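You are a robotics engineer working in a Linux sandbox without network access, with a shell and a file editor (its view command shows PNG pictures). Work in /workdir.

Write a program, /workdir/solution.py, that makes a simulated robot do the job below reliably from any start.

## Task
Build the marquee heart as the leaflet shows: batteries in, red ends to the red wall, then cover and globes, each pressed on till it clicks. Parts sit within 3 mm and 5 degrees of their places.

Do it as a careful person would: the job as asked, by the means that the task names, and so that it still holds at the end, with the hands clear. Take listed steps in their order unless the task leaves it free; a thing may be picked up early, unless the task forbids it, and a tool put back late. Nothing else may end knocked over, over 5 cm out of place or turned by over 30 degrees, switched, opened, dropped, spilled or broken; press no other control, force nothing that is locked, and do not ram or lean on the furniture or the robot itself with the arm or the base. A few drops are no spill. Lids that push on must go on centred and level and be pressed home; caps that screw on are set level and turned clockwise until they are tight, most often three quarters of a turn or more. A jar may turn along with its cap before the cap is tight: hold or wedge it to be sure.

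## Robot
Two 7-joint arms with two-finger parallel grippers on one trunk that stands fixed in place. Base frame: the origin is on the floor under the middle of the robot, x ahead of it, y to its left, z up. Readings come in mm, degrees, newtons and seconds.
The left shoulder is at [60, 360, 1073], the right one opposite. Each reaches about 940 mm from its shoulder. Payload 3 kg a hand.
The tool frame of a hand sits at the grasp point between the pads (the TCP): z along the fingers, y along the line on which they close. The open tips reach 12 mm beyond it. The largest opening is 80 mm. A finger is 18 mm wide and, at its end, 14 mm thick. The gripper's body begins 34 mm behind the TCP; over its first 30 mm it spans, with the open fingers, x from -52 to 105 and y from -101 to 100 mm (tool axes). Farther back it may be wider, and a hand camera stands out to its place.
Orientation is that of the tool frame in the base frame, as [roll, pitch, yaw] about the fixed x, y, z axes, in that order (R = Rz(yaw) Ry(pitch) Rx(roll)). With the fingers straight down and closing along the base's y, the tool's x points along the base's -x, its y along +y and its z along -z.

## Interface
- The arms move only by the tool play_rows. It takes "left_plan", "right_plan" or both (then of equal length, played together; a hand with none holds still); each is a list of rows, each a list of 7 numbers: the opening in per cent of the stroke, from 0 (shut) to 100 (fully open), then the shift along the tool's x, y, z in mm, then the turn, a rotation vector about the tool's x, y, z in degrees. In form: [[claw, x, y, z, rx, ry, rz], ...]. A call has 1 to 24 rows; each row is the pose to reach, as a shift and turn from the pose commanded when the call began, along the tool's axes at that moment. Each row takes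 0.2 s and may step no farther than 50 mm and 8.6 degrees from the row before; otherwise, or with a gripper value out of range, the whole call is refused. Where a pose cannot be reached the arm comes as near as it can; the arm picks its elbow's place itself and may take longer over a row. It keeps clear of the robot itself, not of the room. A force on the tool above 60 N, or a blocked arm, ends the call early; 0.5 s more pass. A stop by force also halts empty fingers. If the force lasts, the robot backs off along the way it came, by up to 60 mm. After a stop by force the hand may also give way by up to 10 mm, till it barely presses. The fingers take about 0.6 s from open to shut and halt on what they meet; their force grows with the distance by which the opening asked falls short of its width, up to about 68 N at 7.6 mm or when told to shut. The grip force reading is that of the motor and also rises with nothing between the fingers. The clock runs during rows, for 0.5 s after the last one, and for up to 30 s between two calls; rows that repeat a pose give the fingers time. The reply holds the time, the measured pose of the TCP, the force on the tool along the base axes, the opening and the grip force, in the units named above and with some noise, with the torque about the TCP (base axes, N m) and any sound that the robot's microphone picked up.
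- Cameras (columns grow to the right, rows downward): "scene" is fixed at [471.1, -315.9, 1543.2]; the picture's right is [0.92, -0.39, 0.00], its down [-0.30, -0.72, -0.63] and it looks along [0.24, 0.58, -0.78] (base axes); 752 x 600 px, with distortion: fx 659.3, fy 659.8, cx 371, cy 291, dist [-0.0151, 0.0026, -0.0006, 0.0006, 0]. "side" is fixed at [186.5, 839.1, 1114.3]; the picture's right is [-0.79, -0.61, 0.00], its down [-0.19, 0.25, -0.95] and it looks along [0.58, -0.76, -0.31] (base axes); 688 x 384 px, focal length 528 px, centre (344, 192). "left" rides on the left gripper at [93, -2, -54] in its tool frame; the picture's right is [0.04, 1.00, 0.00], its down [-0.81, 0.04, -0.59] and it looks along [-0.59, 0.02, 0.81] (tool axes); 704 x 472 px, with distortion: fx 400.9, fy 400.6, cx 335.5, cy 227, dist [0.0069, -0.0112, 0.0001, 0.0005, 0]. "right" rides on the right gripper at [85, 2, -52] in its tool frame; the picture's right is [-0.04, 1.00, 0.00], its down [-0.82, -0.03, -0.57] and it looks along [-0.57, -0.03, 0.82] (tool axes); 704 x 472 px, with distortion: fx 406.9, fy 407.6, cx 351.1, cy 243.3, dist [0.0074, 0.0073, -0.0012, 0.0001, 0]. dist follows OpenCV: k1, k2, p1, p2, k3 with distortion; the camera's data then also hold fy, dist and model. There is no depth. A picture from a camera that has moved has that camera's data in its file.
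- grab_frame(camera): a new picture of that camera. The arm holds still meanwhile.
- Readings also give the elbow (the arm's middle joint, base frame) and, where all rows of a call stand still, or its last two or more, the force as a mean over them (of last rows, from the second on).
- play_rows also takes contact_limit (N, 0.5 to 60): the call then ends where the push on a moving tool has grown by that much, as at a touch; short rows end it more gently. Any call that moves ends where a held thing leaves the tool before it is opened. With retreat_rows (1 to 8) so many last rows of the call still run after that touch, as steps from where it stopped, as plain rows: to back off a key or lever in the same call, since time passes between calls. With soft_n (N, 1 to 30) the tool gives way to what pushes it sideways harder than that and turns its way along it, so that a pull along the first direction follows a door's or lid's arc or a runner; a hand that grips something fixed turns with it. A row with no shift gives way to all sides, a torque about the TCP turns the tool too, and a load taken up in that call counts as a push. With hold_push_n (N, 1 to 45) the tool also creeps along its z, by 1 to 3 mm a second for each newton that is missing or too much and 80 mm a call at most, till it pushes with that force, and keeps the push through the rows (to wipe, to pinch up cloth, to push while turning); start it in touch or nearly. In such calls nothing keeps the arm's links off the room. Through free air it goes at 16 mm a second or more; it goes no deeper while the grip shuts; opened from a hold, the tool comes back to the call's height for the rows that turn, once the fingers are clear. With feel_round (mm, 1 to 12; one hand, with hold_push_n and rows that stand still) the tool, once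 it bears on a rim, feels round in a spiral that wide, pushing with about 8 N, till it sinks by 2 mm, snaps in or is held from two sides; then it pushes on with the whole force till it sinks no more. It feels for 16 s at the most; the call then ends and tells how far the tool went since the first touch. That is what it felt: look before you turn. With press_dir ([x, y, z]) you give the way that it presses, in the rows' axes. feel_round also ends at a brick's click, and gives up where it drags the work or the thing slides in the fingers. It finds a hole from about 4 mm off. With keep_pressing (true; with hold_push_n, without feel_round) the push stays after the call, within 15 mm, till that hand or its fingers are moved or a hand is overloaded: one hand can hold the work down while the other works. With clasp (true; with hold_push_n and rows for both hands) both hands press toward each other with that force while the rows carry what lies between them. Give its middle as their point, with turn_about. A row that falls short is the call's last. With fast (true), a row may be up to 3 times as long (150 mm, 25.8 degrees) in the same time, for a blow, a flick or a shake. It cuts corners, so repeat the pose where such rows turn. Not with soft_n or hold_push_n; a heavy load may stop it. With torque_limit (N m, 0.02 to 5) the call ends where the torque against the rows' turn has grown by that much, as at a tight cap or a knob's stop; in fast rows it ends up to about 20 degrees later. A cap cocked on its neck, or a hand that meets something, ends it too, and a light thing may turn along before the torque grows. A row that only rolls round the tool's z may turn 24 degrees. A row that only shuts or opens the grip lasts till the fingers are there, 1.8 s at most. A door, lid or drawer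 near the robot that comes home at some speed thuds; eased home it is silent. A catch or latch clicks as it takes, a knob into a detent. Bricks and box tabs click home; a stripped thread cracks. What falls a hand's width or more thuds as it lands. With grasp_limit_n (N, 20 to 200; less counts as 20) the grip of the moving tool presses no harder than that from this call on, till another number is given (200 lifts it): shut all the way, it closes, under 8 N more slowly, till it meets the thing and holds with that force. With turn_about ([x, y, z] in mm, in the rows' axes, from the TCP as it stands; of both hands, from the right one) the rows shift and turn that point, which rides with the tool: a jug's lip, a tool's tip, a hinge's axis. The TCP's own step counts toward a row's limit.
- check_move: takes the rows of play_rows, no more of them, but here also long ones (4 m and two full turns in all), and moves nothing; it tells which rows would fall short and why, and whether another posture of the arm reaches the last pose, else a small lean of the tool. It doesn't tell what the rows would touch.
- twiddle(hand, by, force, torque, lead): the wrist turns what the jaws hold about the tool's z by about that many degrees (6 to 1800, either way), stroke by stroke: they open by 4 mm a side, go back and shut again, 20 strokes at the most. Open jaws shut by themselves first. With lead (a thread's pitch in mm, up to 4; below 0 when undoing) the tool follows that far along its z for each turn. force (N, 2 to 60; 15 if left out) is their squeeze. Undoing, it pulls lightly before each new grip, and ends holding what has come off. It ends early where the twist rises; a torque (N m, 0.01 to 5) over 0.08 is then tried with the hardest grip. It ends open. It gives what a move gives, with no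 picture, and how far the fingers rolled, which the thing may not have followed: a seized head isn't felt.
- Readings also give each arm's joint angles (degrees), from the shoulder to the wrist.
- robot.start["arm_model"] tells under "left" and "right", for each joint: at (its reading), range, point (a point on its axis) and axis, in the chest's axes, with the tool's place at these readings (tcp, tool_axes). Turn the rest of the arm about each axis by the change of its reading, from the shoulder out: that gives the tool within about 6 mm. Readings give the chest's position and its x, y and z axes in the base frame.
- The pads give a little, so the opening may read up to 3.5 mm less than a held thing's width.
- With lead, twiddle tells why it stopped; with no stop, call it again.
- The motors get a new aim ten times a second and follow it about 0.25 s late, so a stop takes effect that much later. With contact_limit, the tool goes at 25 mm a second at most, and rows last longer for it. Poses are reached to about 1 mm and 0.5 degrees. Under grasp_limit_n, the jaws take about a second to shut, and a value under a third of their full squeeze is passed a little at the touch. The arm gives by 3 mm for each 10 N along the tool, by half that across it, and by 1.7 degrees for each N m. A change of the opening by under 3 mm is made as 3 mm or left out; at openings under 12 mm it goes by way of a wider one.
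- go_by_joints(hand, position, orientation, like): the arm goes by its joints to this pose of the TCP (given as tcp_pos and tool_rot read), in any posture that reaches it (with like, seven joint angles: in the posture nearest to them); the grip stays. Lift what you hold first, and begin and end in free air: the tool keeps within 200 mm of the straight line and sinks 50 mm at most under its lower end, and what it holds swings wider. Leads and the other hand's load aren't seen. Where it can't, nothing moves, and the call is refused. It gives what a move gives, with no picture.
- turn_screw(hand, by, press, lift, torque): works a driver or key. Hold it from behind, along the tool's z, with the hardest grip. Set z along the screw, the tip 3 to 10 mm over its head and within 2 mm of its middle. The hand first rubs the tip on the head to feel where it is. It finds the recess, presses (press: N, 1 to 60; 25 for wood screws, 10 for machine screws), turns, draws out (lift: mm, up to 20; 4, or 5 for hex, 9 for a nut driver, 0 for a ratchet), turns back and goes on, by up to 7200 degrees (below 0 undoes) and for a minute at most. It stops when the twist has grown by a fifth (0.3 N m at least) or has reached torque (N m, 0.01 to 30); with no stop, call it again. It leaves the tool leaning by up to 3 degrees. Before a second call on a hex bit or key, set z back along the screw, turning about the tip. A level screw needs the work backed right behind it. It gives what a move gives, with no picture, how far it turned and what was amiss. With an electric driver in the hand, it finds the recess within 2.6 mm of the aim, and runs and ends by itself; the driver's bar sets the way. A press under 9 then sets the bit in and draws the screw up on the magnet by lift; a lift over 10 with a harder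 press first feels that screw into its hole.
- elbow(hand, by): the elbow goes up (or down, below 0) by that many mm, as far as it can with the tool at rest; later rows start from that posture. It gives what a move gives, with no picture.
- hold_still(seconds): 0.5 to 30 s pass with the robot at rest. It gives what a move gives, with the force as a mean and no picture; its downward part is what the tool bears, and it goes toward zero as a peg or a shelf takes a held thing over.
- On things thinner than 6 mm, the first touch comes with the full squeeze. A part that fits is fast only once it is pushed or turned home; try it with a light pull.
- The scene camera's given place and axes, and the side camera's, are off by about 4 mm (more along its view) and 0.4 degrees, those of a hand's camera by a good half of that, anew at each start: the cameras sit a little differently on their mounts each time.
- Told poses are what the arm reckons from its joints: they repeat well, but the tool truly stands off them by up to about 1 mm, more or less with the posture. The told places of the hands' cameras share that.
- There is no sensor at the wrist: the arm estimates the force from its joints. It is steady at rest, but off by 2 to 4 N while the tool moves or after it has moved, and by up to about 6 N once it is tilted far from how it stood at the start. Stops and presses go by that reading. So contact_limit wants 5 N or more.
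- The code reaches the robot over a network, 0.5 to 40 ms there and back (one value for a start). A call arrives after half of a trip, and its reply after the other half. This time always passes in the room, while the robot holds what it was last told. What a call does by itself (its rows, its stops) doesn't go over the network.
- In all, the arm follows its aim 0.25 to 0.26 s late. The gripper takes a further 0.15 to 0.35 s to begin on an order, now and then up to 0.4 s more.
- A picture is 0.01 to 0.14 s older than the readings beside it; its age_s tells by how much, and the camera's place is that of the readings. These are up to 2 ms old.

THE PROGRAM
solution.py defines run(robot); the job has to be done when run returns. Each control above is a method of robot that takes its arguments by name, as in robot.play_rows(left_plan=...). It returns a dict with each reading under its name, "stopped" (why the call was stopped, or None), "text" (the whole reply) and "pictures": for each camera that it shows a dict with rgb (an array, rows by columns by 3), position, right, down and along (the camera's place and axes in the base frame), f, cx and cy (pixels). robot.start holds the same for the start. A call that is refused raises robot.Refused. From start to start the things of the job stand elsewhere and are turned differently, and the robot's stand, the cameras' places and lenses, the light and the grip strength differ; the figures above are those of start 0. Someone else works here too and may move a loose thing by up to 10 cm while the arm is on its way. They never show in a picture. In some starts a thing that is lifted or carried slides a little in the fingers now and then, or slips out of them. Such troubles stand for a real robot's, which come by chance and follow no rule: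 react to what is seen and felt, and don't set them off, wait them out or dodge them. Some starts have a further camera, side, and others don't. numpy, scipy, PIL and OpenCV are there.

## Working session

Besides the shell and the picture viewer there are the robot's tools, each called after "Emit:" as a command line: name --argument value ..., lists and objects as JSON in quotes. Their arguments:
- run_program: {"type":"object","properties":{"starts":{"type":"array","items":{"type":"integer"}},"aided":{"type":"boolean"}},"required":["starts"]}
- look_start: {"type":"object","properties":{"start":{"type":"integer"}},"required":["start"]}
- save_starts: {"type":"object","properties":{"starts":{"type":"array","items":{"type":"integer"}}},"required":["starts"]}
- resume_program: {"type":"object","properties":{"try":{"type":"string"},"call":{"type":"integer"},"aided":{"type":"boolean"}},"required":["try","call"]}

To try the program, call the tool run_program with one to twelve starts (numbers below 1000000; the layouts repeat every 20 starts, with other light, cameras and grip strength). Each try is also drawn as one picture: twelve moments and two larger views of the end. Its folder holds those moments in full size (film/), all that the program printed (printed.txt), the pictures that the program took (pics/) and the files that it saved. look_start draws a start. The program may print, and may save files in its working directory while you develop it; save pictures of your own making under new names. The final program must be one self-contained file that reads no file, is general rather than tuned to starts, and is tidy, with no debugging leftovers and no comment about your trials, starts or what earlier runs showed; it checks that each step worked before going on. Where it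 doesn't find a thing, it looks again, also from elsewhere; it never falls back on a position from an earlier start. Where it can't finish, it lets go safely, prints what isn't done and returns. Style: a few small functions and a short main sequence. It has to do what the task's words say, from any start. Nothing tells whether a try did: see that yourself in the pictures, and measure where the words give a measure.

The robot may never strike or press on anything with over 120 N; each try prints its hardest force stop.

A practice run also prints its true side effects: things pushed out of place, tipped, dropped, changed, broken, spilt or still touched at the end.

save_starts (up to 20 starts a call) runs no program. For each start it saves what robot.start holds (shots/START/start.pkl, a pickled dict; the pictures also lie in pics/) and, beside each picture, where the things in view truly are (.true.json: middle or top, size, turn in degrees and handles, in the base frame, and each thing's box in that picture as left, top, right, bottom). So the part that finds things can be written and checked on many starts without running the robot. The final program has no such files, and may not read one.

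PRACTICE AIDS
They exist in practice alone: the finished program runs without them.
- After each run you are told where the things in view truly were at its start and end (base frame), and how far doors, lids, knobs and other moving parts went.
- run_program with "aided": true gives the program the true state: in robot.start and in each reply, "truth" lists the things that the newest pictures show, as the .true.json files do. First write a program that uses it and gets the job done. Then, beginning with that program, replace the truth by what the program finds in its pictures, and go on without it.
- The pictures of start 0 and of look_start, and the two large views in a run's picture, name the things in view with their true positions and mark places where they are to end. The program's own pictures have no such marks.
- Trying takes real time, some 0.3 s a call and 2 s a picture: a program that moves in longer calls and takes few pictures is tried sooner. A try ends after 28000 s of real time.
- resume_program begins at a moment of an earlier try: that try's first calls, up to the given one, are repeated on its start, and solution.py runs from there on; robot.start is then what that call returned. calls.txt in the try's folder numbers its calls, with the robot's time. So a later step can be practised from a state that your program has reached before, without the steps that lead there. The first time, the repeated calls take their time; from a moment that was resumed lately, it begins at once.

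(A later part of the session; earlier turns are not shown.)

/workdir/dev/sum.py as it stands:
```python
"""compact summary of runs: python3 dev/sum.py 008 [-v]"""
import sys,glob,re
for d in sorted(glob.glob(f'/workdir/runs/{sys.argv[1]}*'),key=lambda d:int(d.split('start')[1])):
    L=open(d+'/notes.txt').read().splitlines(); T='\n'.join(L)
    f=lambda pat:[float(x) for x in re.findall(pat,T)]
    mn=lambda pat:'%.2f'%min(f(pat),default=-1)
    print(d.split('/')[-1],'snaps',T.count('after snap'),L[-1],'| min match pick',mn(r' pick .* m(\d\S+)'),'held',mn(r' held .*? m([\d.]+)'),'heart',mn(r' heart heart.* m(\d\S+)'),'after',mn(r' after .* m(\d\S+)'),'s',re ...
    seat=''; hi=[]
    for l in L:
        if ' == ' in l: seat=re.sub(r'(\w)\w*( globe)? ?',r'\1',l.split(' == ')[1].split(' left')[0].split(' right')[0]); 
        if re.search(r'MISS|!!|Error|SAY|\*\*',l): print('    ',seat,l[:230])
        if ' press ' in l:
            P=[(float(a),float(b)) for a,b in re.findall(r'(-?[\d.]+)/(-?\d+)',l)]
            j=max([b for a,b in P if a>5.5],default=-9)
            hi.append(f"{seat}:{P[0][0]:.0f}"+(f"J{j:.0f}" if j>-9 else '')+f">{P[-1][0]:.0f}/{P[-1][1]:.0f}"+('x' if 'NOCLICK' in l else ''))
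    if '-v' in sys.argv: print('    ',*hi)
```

Emit:
run_program --starts '[237,238,239,240,241,242,243,244,245,246,247,248]'

```text
start 237: the program ran to its end; ended at 505 s after 425 calls; force stops 0; side effects: none; picture: runs/034_start237/film.png
truly, at the start (base frame, mm): battery middle [545.0, -315.0, 753.0], turned 87.0 degrees; battery middle [586.0, -317.0, 753.0], turned 87.0 degrees; battery cover middle [685.0, 91.0, 750.0], turned 156.0 degrees; white globe middle [681.0, -423.0, 764.0], turned 20.0 degrees; white globe middle [818.0, 48.0, 764.0], turned 172.0 degrees; white globe middle [837.0, 105.0, 764.0], turned -170.0 degrees; white globe middle [631.0, -388.0, 764.0], turned 150.0 degrees; gold globe middle [779.0, 124.0, 764.0], turned 38.0 degrees; gold globe middle [666.0, -338.0, 764.0], turned 88.0 degrees; gold globe middle [716.0, -373.0, 764.0], turned 141.0 degrees; gold globe middle [760.0, 67.0, 764.0], turned -170.0 degrees; globe holder middle [798.0, 86.0, 744.0], turned -108.0 degrees; battery rest middle [566.0, -316.0, 746.0], turned -93.0 degrees; sugar tin middle [827.0, 346.0, 748.0], turned -135.0 degrees; globe holder middle [674.0, -380.0, 744.0], turned -125.0 degrees
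truly, at the end (base frame, mm): battery middle [797.0, -181.0, 762.0], turned -115.0 degrees; battery middle [771.0, -169.0, 761.0], turned -114.0 degrees; battery cover middle [784.0, -175.0, 762.0], turned 65.0 degrees; white globe middle [766.0, -283.0, 774.0], turned 40.0 degrees; white globe middle [856.0, -92.0, 774.0], turned 162.0 degrees; white globe middle [706.0, -138.0, 774.0], turned 168.0 degrees; white globe middle [836.0, -199.0, 774.0], turned 155.0 degrees; gold globe middle [779.0, -110.0, 774.0], turned 15.0 degrees; gold globe middle [834.0, -270.0, 774.0], turned 93.0 degrees; gold globe middle [731.0, -213.0, 774.0], turned 147.0 degrees; gold globe middle [889.0, -153.0, 774.0], turned 179.0 degrees; pink mailer front wall middle [750.0, 581.0, 740.0], turned to 0.0 degrees (shut 90.0, open 0.0); globe holder middle [674.0, -380.0, 744.0], turned -125.0 degrees; pink mailer left front ear middle [718.0, 692.0, 740.0], turned to -0.0 degrees (shut 90.0, open 0.0)
truly, parts that move: pink mailer right front ear turns from 90 (shut) to 0 (open) degrees: -0 at the start, -0 to -0 on the way, -0 at the end; pink mailer front wall turns from 90 (shut) to 0 (open) degrees: 0 at the start, 0 to 0 on the way, 0 at the end; pink mailer left front ear turns from 90 (shut) to 0 (open) degrees: -0 at the start, -0 to -0 on the way, -0 at the end; pink mailer right inner wall turns from 90 (shut) to 0 (open) degrees: 0 at the start, 0 to 0 on the way, 0 at the end; pink mailer right wall top turns from 90 (shut) to 0 (open) degrees: 0 at the start, 0 to 0 on the way, 0 at the end

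start 238: the program ran to its end; ended at 366 s after 208 calls; force stops 0; side effects: none; picture: runs/034_start238/film.png
truly, at the start (base frame, mm): battery middle [638.0, 45.0, 756.0], turned 93.0 degrees; battery middle [679.0, 47.0, 756.0], turned 93.0 degrees; battery cover middle [544.0, -409.0, 753.0], turned 162.0 degrees; white globe middle [684.0, -416.0, 767.0], turned 154.0 degrees; white globe middle [716.0, -495.0, 767.0], turned 151.0 degrees; white globe middle [843.0, 32.0, 767.0], turned -38.0 degrees; white globe middle [740.0, -440.0, 767.0], turned 80.0 degrees; gold globe middle [783.0, 37.0, 767.0], turned 37.0 degrees; gold globe middle [660.0, -472.0, 767.0], turned -74.0 degrees; gold globe middle [838.0, -28.0, 767.0], turned 22.0 degrees; gold globe middle [777.0, -23.0, 767.0], turned 143.0 degrees; battery rest middle [659.0, 46.0, 749.0], turned -87.0 degrees; globe holder middle [810.0, 4.0, 747.0], turned -95.0 degrees; marquee heart middle [697.0, -155.0, 754.0], turned -146.0 degrees; sugar tin middle [749.0, 273.0, 750.0], turned -151.0 degrees; globe holder middle [700.0, -456.0, 747.0], turned -113.0 degrees
truly, at the end (base frame, mm): battery middle [690.0, -142.0, 770.0], turned -145.0 degrees; battery middle [706.0, -166.0, 764.0], turned -145.0 degrees; battery cover middle [544.0, -409.0, 753.0], turned 162.0 degrees; white globe middle [684.0, -416.0, 767.0], turned 154.0 degrees; white globe middle [716.0, -495.0, 767.0], turned 151.0 degrees; white globe middle [843.0, 32.0, 767.0], turned -38.0 degrees; white globe middle [740.0, -440.0, 767.0], turned 80.0 degrees; gold globe middle [783.0, 37.0, 767.0], turned 37.0 degrees; gold globe middle [660.0, -472.0, 767.0], turned -74.0 degrees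; gold globe middle [838.0, -28.0, 767.0], turned 22.0 degrees; gold globe middle [777.0, -23.0, 767.0], turned 143.0 degrees; globe holder middle [700.0, -456.0, 747.0], turned -113.0 degrees; pink mailer right front ear middle [722.0, 451.0, 743.0], turned to -0.0 degrees (shut 90.0, open 0.0); pink mailer front wall middle [773.0, 555.0, 743.0], turned to 0.0 degrees (shut 90.0, open 0.0)
truly, parts that move: pink mailer right front ear turns from 90 (shut) to 0 (open) degrees: -0 at the start, -0 to -0 on the way, -0 at the end; pink mailer right inner wall turns from 90 (shut) to 0 (open) degrees: 0 at the start, 0 to 0 on the way, 0 at the end; pink mailer right wall top turns from 90 (shut) to 0 (open) degrees: 0 at the start, 0 to 0 on the way, 0 at the end; pink mailer right outer wall turns from 90 (shut) to 0 (open) degrees: -0 at the start, -0 to -0 on the way, -0 at the end; pink mailer front wall turns from 90 (shut) to 0 (open) degrees: 0 at the start, 0 to 0 on the way, 0 at the end
battery 1: the right hand was stopped: stopped in row 17 (right hand): the held thing left the tool; the commanded pose is now the measured one
battery 1: the part is no longer there
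battery 1: the part is no longer there
battery 1: the part is no longer there
battery 2: the right hand was stopped: stopped in row 5 (right hand): the force on the tool changed by as much as was asked; the commanded pose now lies on the row's line, as far along as the tool got
battery 2: the part has moved
battery 2: the part is no longer there
battery 2: the part is no longer there
battery 2: the part is no longer there
Not done (no way on at the battery 2): battery 2, cover, white globe 1, white globe 2, white globe 3, white globe 4, gold globe 1, gold globe 2, gold globe 3, gold globe 4

start 239: the program ran to its end; ended at 697 s after 547 calls; force stops 0; side effects: none; picture: runs/034_start239/film.png
truly, at the start (base frame, mm): battery middle [641.0, 141.0, 753.0], turned -104.0 degrees; battery middle [680.0, 131.0, 753.0], turned -104.0 degrees; battery cover middle [671.0, -286.0, 749.0], turned 103.0 degrees; white globe middle [762.0, -300.0, 763.0], turned -84.0 degrees; white globe middle [803.0, 89.0, 763.0], turned -114.0 degrees; white globe middle [862.0, 100.0, 763.0], turned 67.0 degrees; white globe middle [739.0, -356.0, 763.0], turned 1.0 degrees; gold globe middle [792.0, 148.0, 763.0], turned 123.0 degrees; gold globe middle [794.0, -379.0, 763.0], turned -180.0 degrees; gold globe middle [817.0, -323.0, 763.0], turned -125.0 degrees; gold globe middle [851.0, 159.0, 763.0], turned -91.0 degrees; battery rest middle [660.0, 136.0, 746.0], turned -104.0 degrees; globe holder middle [827.0, 124.0, 744.0], turned -79.0 degrees; globe holder middle [778.0, -339.0, 744.0], turned -112.0 degrees; marquee heart middle [794.0, -49.0, 751.0], turned -129.0 degrees
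truly, at the end (base frame, mm): battery middle [775.0, -53.0, 762.0], turned -128.0 degrees; battery middle [753.0, -36.0, 761.0], turned -127.0 degrees; battery cover middle [764.0, -44.0, 761.0], turned 51.0 degrees; white globe middle [723.0, -144.0, 773.0], turned -62.0 degrees; white globe middle [697.0, 8.0, 773.0], turned -91.0 degrees; white globe middle [852.0, 20.0, 773.0], turned 44.0 degrees; white globe middle [809.0, -79.0, 773.0], turned -7.0 degrees; gold globe middle [774.0, 20.0, 773.0], turned 89.0 degrees; gold globe middle [791.0, -147.0, 773.0], turned -158.0 degrees; gold globe middle [870.0, -46.0, 773.0], turned -88.0 degrees; gold globe middle [705.0, -69.0, 773.0], turned -114.0 degrees; pink mailer right inner wall middle [767.0, 548.0, 740.0], turned to 0.0 degrees (shut 90.0, open 0.0)
truly, parts that move: pink mailer right inner wall turns from 90 (shut) to 0 (open) degrees: 0 at the start, 0 to 0 on the way, 0 at the end; pink mailer right wall top turns from 90 (shut) to 0 (open) degrees: 0 at the start, 0 to 0 on the way, 0 at the end; pink mailer right lid wing turns from 90 (shut) to 0 (open) degrees: 0 at the start, 0 to 0 on the way, 0 at the end
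battery 1: the right hand falls short
battery 1: the right hand falls short

start 240: the program ran to its end; ended at 430 s after 371 calls; force stops 0; side effects: none; picture: runs/034_start240/film.png
truly, at the start (base frame, mm): battery middle [651.0, -70.0, 758.0], turned -105.0 degrees; battery middle [689.0, -80.0, 758.0], turned -105.0 degrees; battery cover middle [652.0, 427.0, 755.0], turned -7.0 degrees; white globe middle [777.0, 496.0, 769.0], turned 62.0 degrees; white globe middle [763.0, 438.0, 769.0], turned -82.0 degrees; white globe middle [777.0, 14.0, 769.0], turned 163.0 degrees; white globe middle [786.0, -44.0, 769.0], turned 25.0 degrees; gold globe middle [835.0, 24.0, 769.0], turned -42.0 degrees; gold globe middle [820.0, 425.0, 769.0], turned 6.0 degrees; gold globe middle [834.0, 482.0, 769.0], turned 127.0 degrees; gold globe middle [844.0, -34.0, 769.0], turned 17.0 degrees; pink mailer right front ear middle [511.0, 775.0, 745.0], turned to -0.0 degrees (shut 90.0, open 0.0); pink mailer front wall middle [501.0, 891.0, 745.0], turned to 0.0 degrees (shut 90.0, open 0.0); pink mailer right wall top middle [606.0, 735.0, 745.0], turned to 0.0 degrees (shut 90.0, open 0.0); pink mailer right outer wall middle [603.0, 771.0, 745.0], turned to -0.0 degrees (shut 90.0, open 0.0); pink mailer right inner wall middle [609.0, 698.0, 745.0], turned to 0.0 degrees (shut 90.0, open 0.0)
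truly, at the end (base frame, mm): battery middle [751.0, 135.0, 766.0], turned -29.0 degrees; battery middle [763.0, 159.0, 766.0], turned -28.0 degrees; battery cover middle [757.0, 147.0, 767.0], turned -27.0 degrees; white globe middle [783.0, 196.0, 778.0], turned 79.0 degrees; white globe middle [861.0, 125.0, 778.0], turned -114.0 degrees; white globe middle [679.0, 220.0, 778.0], turned -31.0 degrees; white globe middle [718.0, 73.0, 778.0], turned 27.0 degrees; gold globe middle [791.0, 94.0, 778.0], turned -40.0 degrees; gold globe middle [851.0, 191.0, 778.0], turned -7.0 degrees; gold globe middle [740.0, 249.0, 778.0], turned 98.0 degrees; gold globe middle [694.0, 145.0, 778.0], turned 18.0 degrees; sugar tin middle [671.0, 598.0, 754.0], turned -85.0 degrees; pink mailer right inner wall middle [609.0, 698.0, 745.0], turned to 0.0 degrees (shut 90.0, open 0.0); pink mailer right wall top middle [606.0, 735.0, 745.0], turned to 0.0 degrees (shut 90.0, open 0.0); pink mailer right outer wall middle [603.0, 771.0, 745.0], turned to -0.0 degrees (shut 90.0, open 0.0); pink mailer right front ear middle [511.0, 775.0, 745.0], turned to -0.0 degrees (shut 90.0, open 0.0)
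truly, parts that move: pink mailer right front ear turns from 90 (shut) to 0 (open) degrees: -0 at the start, -0 to -0 on the way, -0 at the end; pink mailer front wall turns from 90 (shut) to 0 (open) degrees: 0 at the start, 0 to 0 on the way, 0 at the end; pink mailer right wall top turns from 90 (shut) to 0 (open) degrees: 0 at the start, 0 to 0 on the way, 0 at the end; pink mailer right outer wall turns from 90 (shut) to 0 (open) degrees: -0 at the start, -0 to -0 on the way, -0 at the end; pink mailer right inner wall turns from 90 (shut) to 0 (open) degrees: 0 at the start, 0 to 0 on the way, 0 at the end; pink mailer right back ear turns from 90 (shut) to 0 (open) degrees: 0 at the start, 0 to 0 on the way, 0 at the end; pink mailer right lid wing turns from 90 (shut) to 0 (open) degrees: 0 at the start, 0 to 0 on the way, 0 at the end

start 241: the program ran to its end; ended at 526 s after 453 calls; force stops 0; side effects: none; picture: runs/034_start241/film.png
truly, at the start (base frame, mm): battery middle [606.0, -99.0, 760.0], turned 81.0 degrees; battery middle [565.0, -93.0, 760.0], turned 81.0 degrees; battery cover middle [592.0, 401.0, 756.0], turned 18.0 degrees; white globe middle [790.0, -88.0, 770.0], turned -12.0 degrees; white globe middle [776.0, -29.0, 770.0], turned 22.0 degrees; white globe middle [776.0, 434.0, 770.0], turned -153.0 degrees; white globe middle [717.0, -43.0, 770.0], turned -107.0 degrees; gold globe middle [802.0, 379.0, 770.0], turned 56.0 degrees; gold globe middle [731.0, -102.0, 770.0], turned 121.0 degrees; gold globe middle [747.0, 353.0, 770.0], turned -30.0 degrees; gold globe middle [721.0, 408.0, 770.0], turned -95.0 degrees; globe holder middle [762.0, 393.0, 751.0], turned -65.0 degrees; battery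 rest middle [586.0, -96.0, 752.0], turned 81.0 degrees; globe holder middle [754.0, -66.0, 751.0], turned -76.0 degrees; sugar tin middle [626.0, 633.0, 754.0], turned -113.0 degrees; marquee heart middle [727.0, 126.0, 758.0], turned -31.0 degrees
truly, at the end (base frame, mm): battery middle [736.0, 145.0, 767.0], turned -31.0 degrees; battery middle [722.0, 121.0, 767.0], turned -30.0 degrees; battery cover middle [729.0, 133.0, 768.0], turned -31.0 degrees; white globe middle [685.0, 59.0, 780.0], turned 3.0 degrees; white globe middle [835.0, 105.0, 780.0], turned 37.0 degrees; white globe middle [653.0, 212.0, 780.0], turned -168.0 degrees; white globe middle [758.0, 182.0, 780.0], turned -48.0 degrees; gold globe middle [828.0, 174.0, 780.0], turned 42.0 degrees; gold globe middle [664.0, 134.0, 780.0], turned 135.0 degrees; gold globe middle [761.0, 76.0, 780.0], turned -60.0 degrees; gold globe middle [716.0, 239.0, 780.0], turned -111.0 degrees; sugar tin middle [626.0, 633.0, 754.0], turned -113.0 degrees; pink mailer right inner wall middle [520.0, 667.0, 746.0], turned to 0.0 degrees (shut 90.0, open 0.0); pink mailer right back ear middle [641.0, 695.0, 746.0], turned to 0.0 degrees (shut 90.0, open 0.0); pink mailer right outer wall middle [556.0, 731.0, 746.0], turned to -0.0 degrees (shut 90.0, open 0.0); pink mailer right lid wing middle [726.0, 657.0, 746.0], turned to 0.0 degrees (shut 90.0, open 0.0)
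truly, parts that move: pink mailer right inner wall turns from 90 (shut) to 0 (open) degrees: 0 at the start, 0 to 0 on the way, 0 at the end; pink mailer right back ear turns from 90 (shut) to 0 (open) degrees: 0 at the start, 0 to 0 on the way, 0 at the end; pink mailer right outer wall turns from 90 (shut) to 0 (open) degrees: -0 at the start, -0 to -0 on the way, -0 at the end; pink mailer right lid wing turns from 90 (shut) to 0 (open) degrees: 0 at the start, 0 to 0 on the way, 0 at the end; pink mailer right wall top turns from 90 (shut) to 0 (open) degrees: 0 at the start, 0 to 0 on the way, 0 at the end; pink mailer tuck flap turns from 90 (shut) to 0 (open) degrees: -0 at the start, -0 to -0 on the way, -0 at the end

start 242: the program ran to its end; ended at 338 s after 234 calls; force stops 0; side effects: none; picture: runs/034_start242/film.png
truly, at the start (base frame, mm): battery middle [807.0, -447.0, 755.0], turned 134.0 degrees; battery middle [778.0, -476.0, 755.0], turned 134.0 degrees; battery cover middle [661.0, 55.0, 752.0], turned 174.0 degrees; white globe middle [793.0, 76.0, 766.0], turned -89.0 degrees; white globe middle [702.0, -412.0, 766.0], turned 117.0 degrees; white globe middle [839.0, 36.0, 766.0], turned 146.0 degrees; white globe middle [638.0, -469.0, 766.0], turned 64.0 degrees; gold globe middle [641.0, -408.0, 766.0], turned -120.0 degrees; gold globe middle [800.0, -10.0, 766.0], turned 109.0 degrees; gold globe middle [698.0, -472.0, 766.0], turned -48.0 degrees; gold globe middle [754.0, 30.0, 766.0], turned 30.0 degrees; globe holder middle [670.0, -440.0, 746.0], turned -94.0 degrees; pink mailer right front ear middle [716.0, 567.0, 742.0], turned to -0.0 degrees (shut 90.0, open 0.0); battery rest middle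 [793.0, -461.0, 748.0], turned 134.0 degrees; pink mailer right inner wall middle [702.0, 444.0, 742.0], turned to 0.0 degrees (shut 90.0, open 0.0); pink mailer right wall top middle [731.0, 466.0, 742.0], turned to 0.0 degrees (shut 90.0, open 0.0)
truly, at the end (base frame, mm): battery middle [743.0, -219.0, 763.0], turned -93.0 degrees; battery middle [771.0, -221.0, 763.0], turned -93.0 degrees; battery cover middle [757.0, -220.0, 765.0], turned 87.0 degrees; white globe middle [793.0, 76.0, 766.0], turned -89.0 degrees; white globe middle [702.0, -412.0, 766.0], turned 117.0 degrees; white globe middle [839.0, 36.0, 766.0], turned 146.0 degrees; white globe middle [638.0, -469.0, 766.0], turned 64.0 degrees; gold globe middle [641.0, -408.0, 766.0], turned -120.0 degrees; gold globe middle [800.0, -10.0, 766.0], turned 109.0 degrees; gold globe middle [698.0, -472.0, 766.0], turned -48.0 degrees; gold globe middle [754.0, 30.0, 766.0], turned 30.0 degrees; pink mailer right front ear middle [716.0, 567.0, 742.0], turned to -0.0 degrees (shut 90.0, open 0.0); globe holder middle [670.0, -440.0, 746.0], turned -94.0 degrees; pink mailer right inner wall middle [702.0, 444.0, 742.0], turned to 0.0 degrees (shut 90.0, open 0.0); pink mailer right wall top middle [731.0, 466.0, 742.0], turned to 0.0 degrees (shut 90.0, open 0.0); pink mailer right outer wall middle [761.0, 487.0, 742.0], turned to -0.0 degrees (shut 90.0, open 0.0)
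truly, parts that move: pink mailer right front ear turns from 90 (shut) to 0 (open) degrees: -0 at the start, -0 to -0 on the way, -0 at the end; pink mailer right inner wall turns from 90 (shut) to 0 (open) degrees: 0 at the start, 0 to 0 on the way, 0 at the end; pink mailer right wall top turns from 90 (shut) to 0 (open) degrees: 0 at the start, 0 to 0 on the way, 0 at the end; pink mailer right outer wall turns from 90 (shut) to 0 (open) degrees: -0 at the start, -0 to -0 on the way, -0 at the end; pink mailer right back ear turns from 90 (shut) to 0 (open) degrees: 0 at the start, 0 to 0 on the way, 0 at the end; pink mailer right lid wing turns from 90 (shut) to 0 (open) degrees: 0 at the start, 0 to 0 on the way, 0 at the end
battery 2: the jaws did not close on the part
cover: the part does not click home
cover: the part is no longer there
cover: the part is no longer there
cover: the part is no longer there
cover: the part is no longer there
Not done (no way on at the cover): cover, white globe 1, white globe 2, white globe 3, white globe 4, gold globe 1, gold globe 2, gold globe 3, gold globe 4

start 243: the program ran to its end; ended at 481 s after 410 calls; force stops 0; side effects: none; picture: runs/034_start243/film.png
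truly, at the start (base frame, mm): battery middle [626.0, 328.0, 762.0], turned -103.0 degrees; battery middle [666.0, 318.0, 762.0], turned -103.0 degrees; battery cover middle [699.0, -162.0, 759.0], turned -68.0 degrees; white globe middle [834.0, -84.0, 773.0], turned 58.0 degrees; white globe middle [749.0, 378.0, 773.0], turned -158.0 degrees; white globe middle [861.0, -139.0, 773.0], turned 84.0 degrees; white globe middle [732.0, 437.0, 773.0], turned -3.0 degrees; gold globe middle [779.0, -111.0, 773.0], turned 57.0 degrees; gold globe middle [806.0, -166.0, 773.0], turned 145.0 degrees; gold globe middle [807.0, 394.0, 773.0], turned -153.0 degrees; gold globe middle [791.0, 453.0, 773.0], turned 43.0 degrees; battery rest middle [645.0, 323.0, 755.0], turned -103.0 degrees; globe holder middle [820.0, -125.0, 753.0], turned -64.0 degrees; marquee heart middle [713.0, 82.0, 761.0], turned -48.0 degrees; sugar tin middle [688.0, 537.0, 757.0], turned -143.0 degrees; globe holder middle [770.0, 415.0, 753.0], turned -75.0 degrees
truly, at the end (base frame, mm): battery middle [704.0, 75.0, 770.0], turned -47.0 degrees; battery middle [725.0, 94.0, 770.0], turned -47.0 degrees; battery cover middle [715.0, 85.0, 771.0], turned -47.0 degrees; white globe middle [651.0, 26.0, 783.0], turned 56.0 degrees; white globe middle [809.0, 27.0, 783.0], turned 169.0 degrees; white globe middle [664.0, 183.0, 783.0], turned 97.0 degrees; white globe middle [757.0, 124.0, 783.0], turned 10.0 degrees; gold globe middle [729.0, 21.0, 783.0], turned 99.0 degrees; gold globe middle [652.0, 105.0, 783.0], turned 173.0 degrees; gold globe middle [822.0, 95.0, 783.0], turned -170.0 degrees; gold globe middle [733.0, 191.0, 783.0], turned 26.0 degrees; pink mailer right front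 ear middle [576.0, 655.0, 749.0], turned to -0.0 degrees (shut 90.0, open 0.0); sugar tin middle [688.0, 537.0, 757.0], turned -143.0 degrees; pink mailer right inner wall middle [690.0, 608.0, 749.0], turned to 0.0 degrees (shut 90.0, open 0.0); pink mailer right wall top middle [678.0, 642.0, 749.0], turned to 0.0 degrees (shut 90.0, open 0.0); pink mailer right outer wall middle [665.0, 677.0, 749.0], turned to -0.0 degrees (shut 90.0, open 0.0)
truly, parts that move: pink mailer right inner wall turns from 90 (shut) to 0 (open) degrees: 0 at the start, 0 to 0 on the way, 0 at the end; pink mailer right front ear turns from 90 (shut) to 0 (open) degrees: -0 at the start, -0 to -0 on the way, -0 at the end; pink mailer right wall top turns from 90 (shut) to 0 (open) degrees: 0 at the start, 0 to 0 on the way, 0 at the end; pink mailer right outer wall turns from 90 (shut) to 0 (open) degrees: -0 at the start, -0 to -0 on the way, -0 at the end

start 244: the program ran to its end; ended at 537 s after 457 calls; force stops 0; side effects: none; picture: runs/034_start244/film.png
truly, at the start (base frame, mm): battery middle [618.0, 28.0, 745.0], turned -137.0 degrees; battery middle [645.0, -1.0, 745.0], turned -137.0 degrees; battery cover middle [485.0, -454.0, 741.0], turned 81.0 degrees; white globe middle [748.0, 53.0, 755.0], turned -92.0 degrees; white globe middle [760.0, -4.0, 755.0], turned -25.0 degrees; white globe middle [806.0, 65.0, 755.0], turned -39.0 degrees; white globe middle [817.0, 7.0, 755.0], turned -91.0 degrees; gold globe middle [632.0, -410.0, 755.0], turned 20.0 degrees; gold globe middle [634.0, -468.0, 755.0], turned 17.0 degrees; gold globe middle [691.0, -408.0, 755.0], turned -31.0 degrees; gold globe middle [693.0, -466.0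, 755.0], turned -35.0 degrees; battery rest middle [631.0, 14.0, 738.0], turned -137.0 degrees; globe holder middle [783.0, 30.0, 736.0], turned -79.0 degrees; sugar tin middle [784.0, 264.0, 739.0], turned -125.0 degrees; globe holder middle [662.0, -438.0, 736.0], turned -88.0 degrees; pink mailer right front ear middle [839.0, 318.0, 732.0], turned to -0.0 degrees (shut 90.0, open 0.0)
truly, at the end (base frame, mm): battery middle [657.0, -213.0, 752.0], turned -55.0 degrees; battery middle [679.0, -197.0, 752.0], turned -55.0 degrees; battery cover middle [668.0, -205.0, 753.0], turned 125.0 degrees; white globe middle [750.0, -272.0, 765.0], turned -116.0 degrees; white globe middle [713.0, -174.0, 765.0], turned -20.0 degrees; white globe middle [633.0, -105.0, 765.0], turned -65.0 degrees; white globe middle [600.0, -253.0, 765.0], turned -132.0 degrees; gold globe middle [700.0, -107.0, 765.0], turned 41.0 degrees; gold globe middle [611.0, -178.0, 765.0], turned 52.0 degrees; gold globe middle [771.0, -209.0, 765.0], turned -26.0 degrees; gold globe middle [674.0, -268.0, 765.0], turned -60.0 degrees; globe holder middle [662.0, -438.0, 736.0], turned -88.0 degrees; pink mailer left front ear middle [714.0, 514.0, 732.0], turned to -0.0 degrees (shut 90.0, open 0.0); pink mailer left inner wall middle [746.0, 634.0, 732.0], turned to -0.0 degrees (shut 90.0, open 0.0)
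truly, parts that move: pink mailer right front ear turns from 90 (shut) to 0 (open) degrees: -0 at the start, -0 to -0 on the way, -0 at the end; pink mailer front wall turns from 90 (shut) to 0 (open) degrees: 0 at the start, 0 to 0 on the way, 0 at the end; pink mailer left front ear turns from 90 (shut) to 0 (open) degrees: -0 at the start, -0 to -0 on the way, -0 at the end; pink mailer left inner wall turns from 90 (shut) to 0 (open) degrees: -0 at the start, -0 to -0 on the way, -0 at the end; pink mailer left wall top turns from 90 (shut) to 0 (open) degrees: -0 at the start, -0 to -0 on the way, -0 at the end; pink mailer right inner wall turns from 90 (shut) to 0 (open) degrees: 0 at the start, 0 to 0 on the way, 0 at the end

start 245: the program ran to its end; ended at 523 s after 442 calls; force stops 0; side effects: none; picture: runs/034_start245/film.png
truly, at the start (base frame, mm): battery middle [620.0, 169.0, 751.0], turned -124.0 degrees; battery middle [653.0, 146.0, 751.0], turned -124.0 degrees; battery cover middle [774.0, -361.0, 748.0], turned -71.0 degrees; white globe middle [792.0, 229.0, 762.0], turned 173.0 degrees; white globe middle [660.0, -312.0, 762.0], turned -141.0 degrees; white globe middle [599.0, -313.0, 762.0], turned 72.0 degrees; white globe middle [800.0, 143.0, 762.0], turned -123.0 degrees; gold globe middle [598.0, -252.0, 762.0], turned 71.0 degrees; gold globe middle [839.0, 190.0, 762.0], turned 131.0 degrees; gold globe middle [659.0, -251.0, 762.0], turned -50.0 degrees; gold globe middle [754.0, 182.0, 762.0], turned -30.0 degrees; battery rest middle [636.0, 158.0, 744.0], turned -124.0 degrees; globe holder middle [629.0, -282.0, 742.0], turned -89.0 degrees; globe holder middle [796.0, 186.0, 742.0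], turned -130.0 degrees; marquee heart middle [740.0, -62.0, 750.0], turned -153.0 degrees; sugar tin middle [778.0, 329.0, 746.0], turned -117.0 degrees
truly, at the end (base frame, mm): battery middle [737.0, -53.0, 759.0], turned -153.0 degrees; battery middle [750.0, -78.0, 759.0], turned -153.0 degrees; battery cover middle [743.0, -65.0, 760.0], turned 28.0 degrees; white globe middle [663.0, -140.0, 772.0], turned 155.0 degrees; white globe middle [769.0, -115.0, 772.0], turned -172.0 degrees; white globe middle [850.0, -42.0, 772.0], turned 98.0 degrees; white globe middle [703.0, 11.0, 772.0], turned -142.0 degrees; gold globe middle [840.0, -110.0, 772.0], turned 82.0 degrees; gold globe middle [778.0, -10.0, 772.0], turned 143.0 degrees; gold globe middle [725.0, -170.0, 772.0], turned -53.0 degrees; gold globe middle [678.0, -63.0, 772.0], turned -48.0 degrees; pink mailer left front ear middle [707.0, 678.0, 738.0], turned to -0.0 degrees (shut 90.0, open 0.0); pink mailer front wall middle [767.0, 579.0, 738.0], turned to 0.0 degrees (shut 90.0, open 0.0)
truly, parts that move: pink mailer right front ear turns from 90 (shut) to 0 (open) degrees: -0 at the start, -0 to -0 on the way, -0 at the end; pink mailer front wall turns from 90 (shut) to 0 (open) degrees: 0 at the start, 0 to 0 on the way, 0 at the end; pink mailer left front ear turns from 90 (shut) to 0 (open) degrees: -0 at the start, -0 to -0 on the way, -0 at the end; pink mailer right inner wall turns from 90 (shut) to 0 (open) degrees: 0 at the start, 0 to 0 on the way, 0 at the end

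start 246: the program ran to its end; ended at 473 s after 412 calls; force stops 0; side effects: none; picture: runs/034_start246/film.png
truly, at the start (base frame, mm): battery middle [643.0, 212.0, 756.0], turned 87.0 degrees; battery middle [683.0, 210.0, 756.0], turned 87.0 degrees; battery cover middle [604.0, -250.0, 753.0], turned 110.0 degrees; white globe middle [713.0, -267.0, 767.0], turned 174.0 degrees; white globe middle [793.0, 197.0, 767.0], turned -111.0 degrees; white globe middle [849.0, 261.0, 767.0], turned 113.0 degrees; white globe middle [790.0, -230.0, 767.0], turned -121.0 degrees; gold globe middle [733.0, -210.0, 767.0], turned 142.0 degrees; gold globe middle [789.0, 257.0, 767.0], turned -91.0 degrees; gold globe middle [853.0, 202.0, 767.0], turned 156.0 degrees; gold globe middle [770.0, -287.0, 767.0], turned 6.0 degrees; globe holder middle [752.0, -249.0, 748.0], turned -109.0 degrees; battery rest middle [663.0, 211.0, 749.0], turned -93.0 degrees; globe holder middle [821.0, 229.0, 748.0], turned -85.0 degrees; marquee heart middle [761.0, 20.0, 755.0], turned -100.0 degrees; sugar tin middle [828.0, 452.0, 751.0], turned -48.0 degrees
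truly, at the end (base frame, mm): battery middle [779.0, 20.0, 764.0], turned -99.0 degrees; battery middle [751.0, 24.0, 764.0], turned -100.0 degrees; battery cover middle [765.0, 22.0, 765.0], turned 81.0 degrees; white globe middle [681.0, 36.0, 777.0], turned -166.0 degrees; white globe middle [821.0, 13.0, 777.0], turned -135.0 degrees; white globe middle [811.0, 121.0, 777.0], turned 89.0 degrees; white globe middle [777.0, -86.0, 777.0], turned -101.0 degrees; gold globe middle [838.0, -55.0, 777.0], turned 148.0 degrees; gold globe middle [859.0, 72.0, 777.0], turned -115.0 degrees; gold globe middle [743.0, 83.0, 777.0], turned 132.0 degrees; gold globe middle [724.0, -28.0, 777.0], turned 26.0 degrees
truly, parts that move: pink mailer right lid wing turns from 90 (shut) to 0 (open) degrees: 0 at the start, 0 to 0 on the way, 0 at the end; pink mailer right inner wall turns from 90 (shut) to 0 (open) degrees: 0 at the start, 0 to 0 on the way, 0 at the end; pink mailer right wall top turns from 90 (shut) to 0 (open) degrees: 0 at the start, 0 to 0 on the way, 0 at the end; pink mailer right outer wall turns from 90 (shut) to 0 (open) degrees: -0 at the start, -0 to -0 on the way, -0 at the end; pink mailer right back ear turns from 90 (shut) to 0 (open) degrees: 0 at the start, 0 to 0 on the way, 0 at the end; pink mailer right front ear turns from 90 (shut) to 0 (open) degrees: -0 at the start, -0 to -0 on the way, -0 at the end; pink mailer tuck flap turns from 90 (shut) to 0 (open) degrees: -0 at the start, -0 to -0 on the way, -0 at the end

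start 247: the program ran to its end; ended at 565 s after 471 calls; force stops 0; side effects: none; picture: runs/034_start247/film.png
truly, at the start (base frame, mm): battery middle [621.0, -112.0, 748.0], turned 140.0 degrees; battery middle [595.0, -143.0, 748.0], turned 140.0 degrees; battery cover middle [632.0, 308.0, 744.0], turned 172.0 degrees; white globe middle [807.0, -133.0, 758.0], turned -36.0 degrees; white globe middle [816.0, 324.0, 758.0], turned 126.0 degrees; white globe middle [737.0, -182.0, 758.0], turned -77.0 degrees; white globe middle [796.0, -193.0, 758.0], turned -15.0 degrees; gold globe middle [748.0, -122.0, 758.0], turned 51.0 degrees; gold globe middle [824.0, 384.0, 758.0], turned -141.0 degrees; gold globe middle [764.0, 391.0, 758.0], turned 106.0 degrees; gold globe middle [756.0, 332.0, 758.0], turned -153.0 degrees; battery rest middle [608.0, -127.0, 741.0], turned 140.0 degrees; globe holder middle [772.0, -157.0, 739.0], turned -101.0 degrees; sugar tin middle [686.0, 538.0, 743.0], turned 44.0 degrees; marquee heart middle [771.0, 122.0, 746.0], turned -110.0 degrees; globe holder middle [790.0, 358.0, 739.0], turned -97.0 degrees
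truly, at the end (base frame, mm): battery middle [788.0, 115.0, 756.0], turned -109.0 degrees; battery middle [761.0, 124.0, 756.0], turned -109.0 degrees; battery cover middle [774.0, 119.0, 756.0], turned 71.0 degrees; white globe middle [693.0, 147.0, 769.0], turned -12.0 degrees; white globe middle [836.0, 209.0, 769.0], turned 106.0 degrees; white globe middle [828.0, 101.0, 769.0], turned -37.0 degrees; white globe middle [768.0, 10.0, 769.0], turned -4.0 degrees; gold globe middle [726.0, 76.0, 769.0], turned 76.0 degrees; gold globe middle [762.0, 183.0, 769.0], turned -175.0 degrees; gold globe middle [875.0, 153.0, 769.0], turned 87.0 degrees; gold globe middle [834.0, 31.0, 769.0], turned 173.0 degrees; sugar tin middle [686.0, 538.0, 743.0], turned 44.0 degrees; pink mailer right inner wall middle [593.0, 712.0, 734.0], turned to 0.0 degrees (shut 90.0, open 0.0); pink mailer right wall top middle [612.0, 742.0, 734.0], turned to 0.0 degrees (shut 90.0, open 0.0)
truly, parts that move: pink mailer right inner wall turns from 90 (shut) to 0 (open) degrees: 0 at the start, 0 to 0 on the way, 0 at the end; pink mailer right wall top turns from 90 (shut) to 0 (open) degrees: 0 at the start, 0 to 0 on the way, 0 at the end; pink mailer right lid wing turns from 90 (shut) to 0 (open) degrees: 0 at the start, 0 to 0 on the way, 0 at the end; pink mailer right back ear turns from 90 (shut) to 0 (open) degrees: 0 at the start, 0 to 0 on the way, 0 at the end

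start 248: the program ran to its end; ended at 388 s after 328 calls; force stops 0; side effects: none; picture: runs/034_start248/film.png
truly, at the start (base frame, mm): battery middle [602.0, 354.0, 753.0], turned 103.0 degrees; battery middle [642.0, 363.0, 753.0], turned 103.0 degrees; battery cover middle [586.0, -120.0, 749.0], turned 80.0 degrees; white globe middle [656.0, -123.0, 764.0], turned -65.0 degrees; white globe middle [737.0, 296.0, 764.0], turned -84.0 degrees; white globe middle [724.0, -70.0, 764.0], turned 123.0 degrees; white globe middle [717.0, -131.0, 764.0], turned -55.0 degrees; gold globe middle [663.0, -62.0, 764.0], turned 22.0 degrees; gold globe middle [725.0, 356.0, 764.0], turned -5.0 degrees; gold globe middle [785.0, 368.0, 764.0], turned -103.0 degrees; gold globe middle [797.0, 308.0, 764.0], turned 3.0 degrees; pink mailer left front ear middle [511.0, 846.0, 739.0], turned to -0.0 degrees (shut 90.0, open 0.0); pink mailer front wall middle [585.0, 756.0, 739.0], turned to 0.0 degrees (shut 90.0, open 0.0); pink mailer left wall top middle [551.0, 941.0, 739.0], turned to -0.0 degrees (shut 90.0, open 0.0); pink mailer left outer wall middle [575.0, 912.0, 739.0], turned to -0.0 degrees (shut 90.0, open 0.0); pink mailer left inner wall middle [528.0, 969.0, 739.0], turned to -0.0 degrees (shut 90.0, open 0.0)
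truly, at the end (base frame, mm): 
truly, parts that move: pink mailer left front ear turns from 90 (shut) to 0 (open) degrees: -0 at the start, -0 to -0 on the way, -0 at the end; pink mailer front wall turns from 90 (shut) to 0 (open) degrees: 0 at the start, 0 to 0 on the way, 0 at the end; pink mailer left wall top turns from 90 (shut) to 0 (open) degrees: -0 at the start, -0 to -0 on the way, -0 at the end; pink mailer left outer wall turns from 90 (shut) to 0 (open) degrees: -0 at the start, -0 to -0 on the way, -0 at the end; pink mailer left inner wall turns from 90 (shut) to 0 (open) degrees: -0 at the start, -0 to -0 on the way, -0 at the end
```

```bash
cd /workdir && python3 dev/sum.py 034; python3 dev/t15.py '034' 2; grep -h -B1 "after battery" runs/034*/notes.txt | grep -oE "(s[01]\.[0-9]+|m0\.[0-9]+) \[[^]]*\]" | paste - - 
```

```text
034_start237 snaps 11 c425 t505 end cpu 20.9 | min match pick 0.93 held 0.76 heart 0.92 after 0.80 s ['1.034']
034_start238 snaps 1 c208 t366 end cpu 63.6 | min match pick 0.46 held 0.83 heart 0.90 after -1.00 s ['1.027']
     b1 c43 t66 !! None stopped in row 17 (right hand): the held thing left the tool; the commanded pose is now the measured one
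     b1 c43 t66 MISS the right hand was stopped: stopped in row 17 (right hand): the held thing left the tool; the commanded pose is now the measured one
     b1 c47 t69 ** dropped #15
     b1 c63 t101 MISS the part is no longer there
     b1 c80 t139 MISS the part is no longer there
     b1 c97 t173 MISS the part is no longer there
     b2 c145 t244 MISS the right hand was stopped: stopped in row 5 (right hand): the force on the tool changed by as much as was asked; the commanded pose now lies on the row's line, as far along as the tool got
     b2 c157 t266 MISS the part has moved
     b2 c160 t275 ** unwound right [-1.00 -14.2 -18.7 130.3 -12.2 44.3 -162.0] [560.2 -558.2 1132.4]
     b2 c174 t300 MISS the part is no longer there
     b2 c190 t329 MISS the part is no longer there
     b2 c206 t362 MISS the part is no longer there
     b2 c206 t362 SAY no way on at the battery 2
034_start239 snaps 11 c547 t697 end cpu 30.7 | min match pick 0.59 held 0.84 heart 0.84 after 0.67 s ['1.022']
     b1 c33 t48 MISS the right hand falls short
     b1 c50 t81 MISS the right hand falls short
     c c208 t290 ** slid heart [-32.5 13.9 -0.10] [-0.40 0.00 -1.00]
034_start240 snaps 11 c371 t430 end cpu 17.3 | min match pick 0.78 held 0.79 heart 0.84 after 0.73 s ['0.999']
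034_start241 snaps 11 c453 t526 end cpu 19.3 | min match pick 0.86 held 0.83 heart 0.81 after 0.83 s ['1.031']
034_start242 snaps 2 c234 t338 end cpu 26.9 | min match pick 0.85 held 0.91 heart 0.93 after 0.87 s ['1.011']
     b2 c75 t101 MISS the jaws did not close on the part
     c c190 t249 MISS the part does not click home
     c c200 t268 MISS the part is no longer there
     c c211 t291 MISS the part is no longer there
     c c222 t314 MISS the part is no longer there
     c c232 t334 MISS the part is no longer there
     c c232 t334 SAY no way on at the cover
034_start243 snaps 11 c410 t480 end cpu 20.1 | min match pick 0.86 held 0.85 heart 0.85 after 0.83 s ['1.037']
034_start244 snaps 11 c457 t538 end cpu 22.9 | min match pick 0.87 held 0.82 heart 0.84 after 0.86 s ['1.000']
034_start245 snaps 11 c442 t523 end cpu 21.1 | min match pick 0.85 held 0.84 heart 0.88 after 0.76 s ['1.026']
034_start246 snaps 11 c412 t473 end cpu 20.0 | min match pick 0.84 held 0.84 heart 0.82 after 0.81 s ['1.022']
034_start247 snaps 11 c471 t565 end cpu 19.8 | min match pick 0.87 held 0.79 heart 0.85 after 0.83 s ['1.021']
034_start248 snaps 11 c328 t388 end cpu 17.4 | min match pick 0.89 held 0.80 heart 0.91 after 0.87 s ['1.042']
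4 31 snaps 0 events 1 drift med/max nosnap 0.25 0.58 snap 0.00 0.00
8 40 snaps 0 events 0 drift med/max nosnap 0.22 0.51 snap 0.00 0.00
12 24 snaps 4 events 0 drift med/max nosnap 0.17 0.41 snap 0.30 0.36
16 37 snaps 7 events 0 drift med/max nosnap 0.21 1.04 snap 0.36 0.67
20 22 snaps 8 events 0 drift med/max nosnap 0.14 1.12 snap 0.40 0.71
24 25 snaps 11 events 0 drift med/max nosnap 0.41 0.73 snap 0.45 0.92
28 14 snaps 9 events 0 drift med/max nosnap 0.22 0.81 snap 0.41 1.25
32 13 snaps 12 events 0 drift med/max nosnap 0.20 0.20 snap 0.59 0.98
36 3 snaps 3 events 0 drift med/max nosnap 0.00 0.00 snap 0.36 0.57
40 1 snaps 1 events 0 drift med/max nosnap 0.00 0.00 snap 0.10 0.10
034_start244 289 4.2 1.4 -0.0 0.9 30.2 False True 0.0
s1.034 [0.34 -0.38 0.68]	m0.80 [-0.93 -1.8 7.9]
s1.022 [-7.4 -4.6 -1.41]	m0.79 [-1.9 1.6 -1.15]
s1.022 [1.36 0.34 0.63]	m0.67 [-2.4 -0.27 -2.1]
s1.022 [-4.5 -5.0 -0.74]	m0.85 [-0.63 0.51 6.4]
s0.999 [0.52 -0.02 0.43]	m0.73 [-3.3 1.8 8.8]
s1.031 [1.09 0.77 0.20]	m0.88 [2.3 -0.12 8.2]
s1.011 [1.24 -0.68 0.53]	m0.89 [0.14 0.07 4.2]
s1.011 [0.63 0.74 1.6]	m0.87 [-0.46 -2.1 8.0]
s1.037 [0.10 0.27 0.57]	m0.83 [-1.7 2.4 8.3]
s1.000 [1.5 0.28 -0.31]	m0.88 [1.32 -2.1 8.6]
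s1.026 [0.22 -0.13 0.04]	m0.76 [3.0 0.84 8.5]
s1.022 [-0.52 -0.01 -0.45]	m0.81 [0.92 3.8 9.6]
s1.021 [0.00 0.11 0.17]	m0.87 [1.5 3.5 9.5]
s1.042 [0.50 -0.12 -0.30]	m0.87 [-0.24 -0.19 6.4]
```

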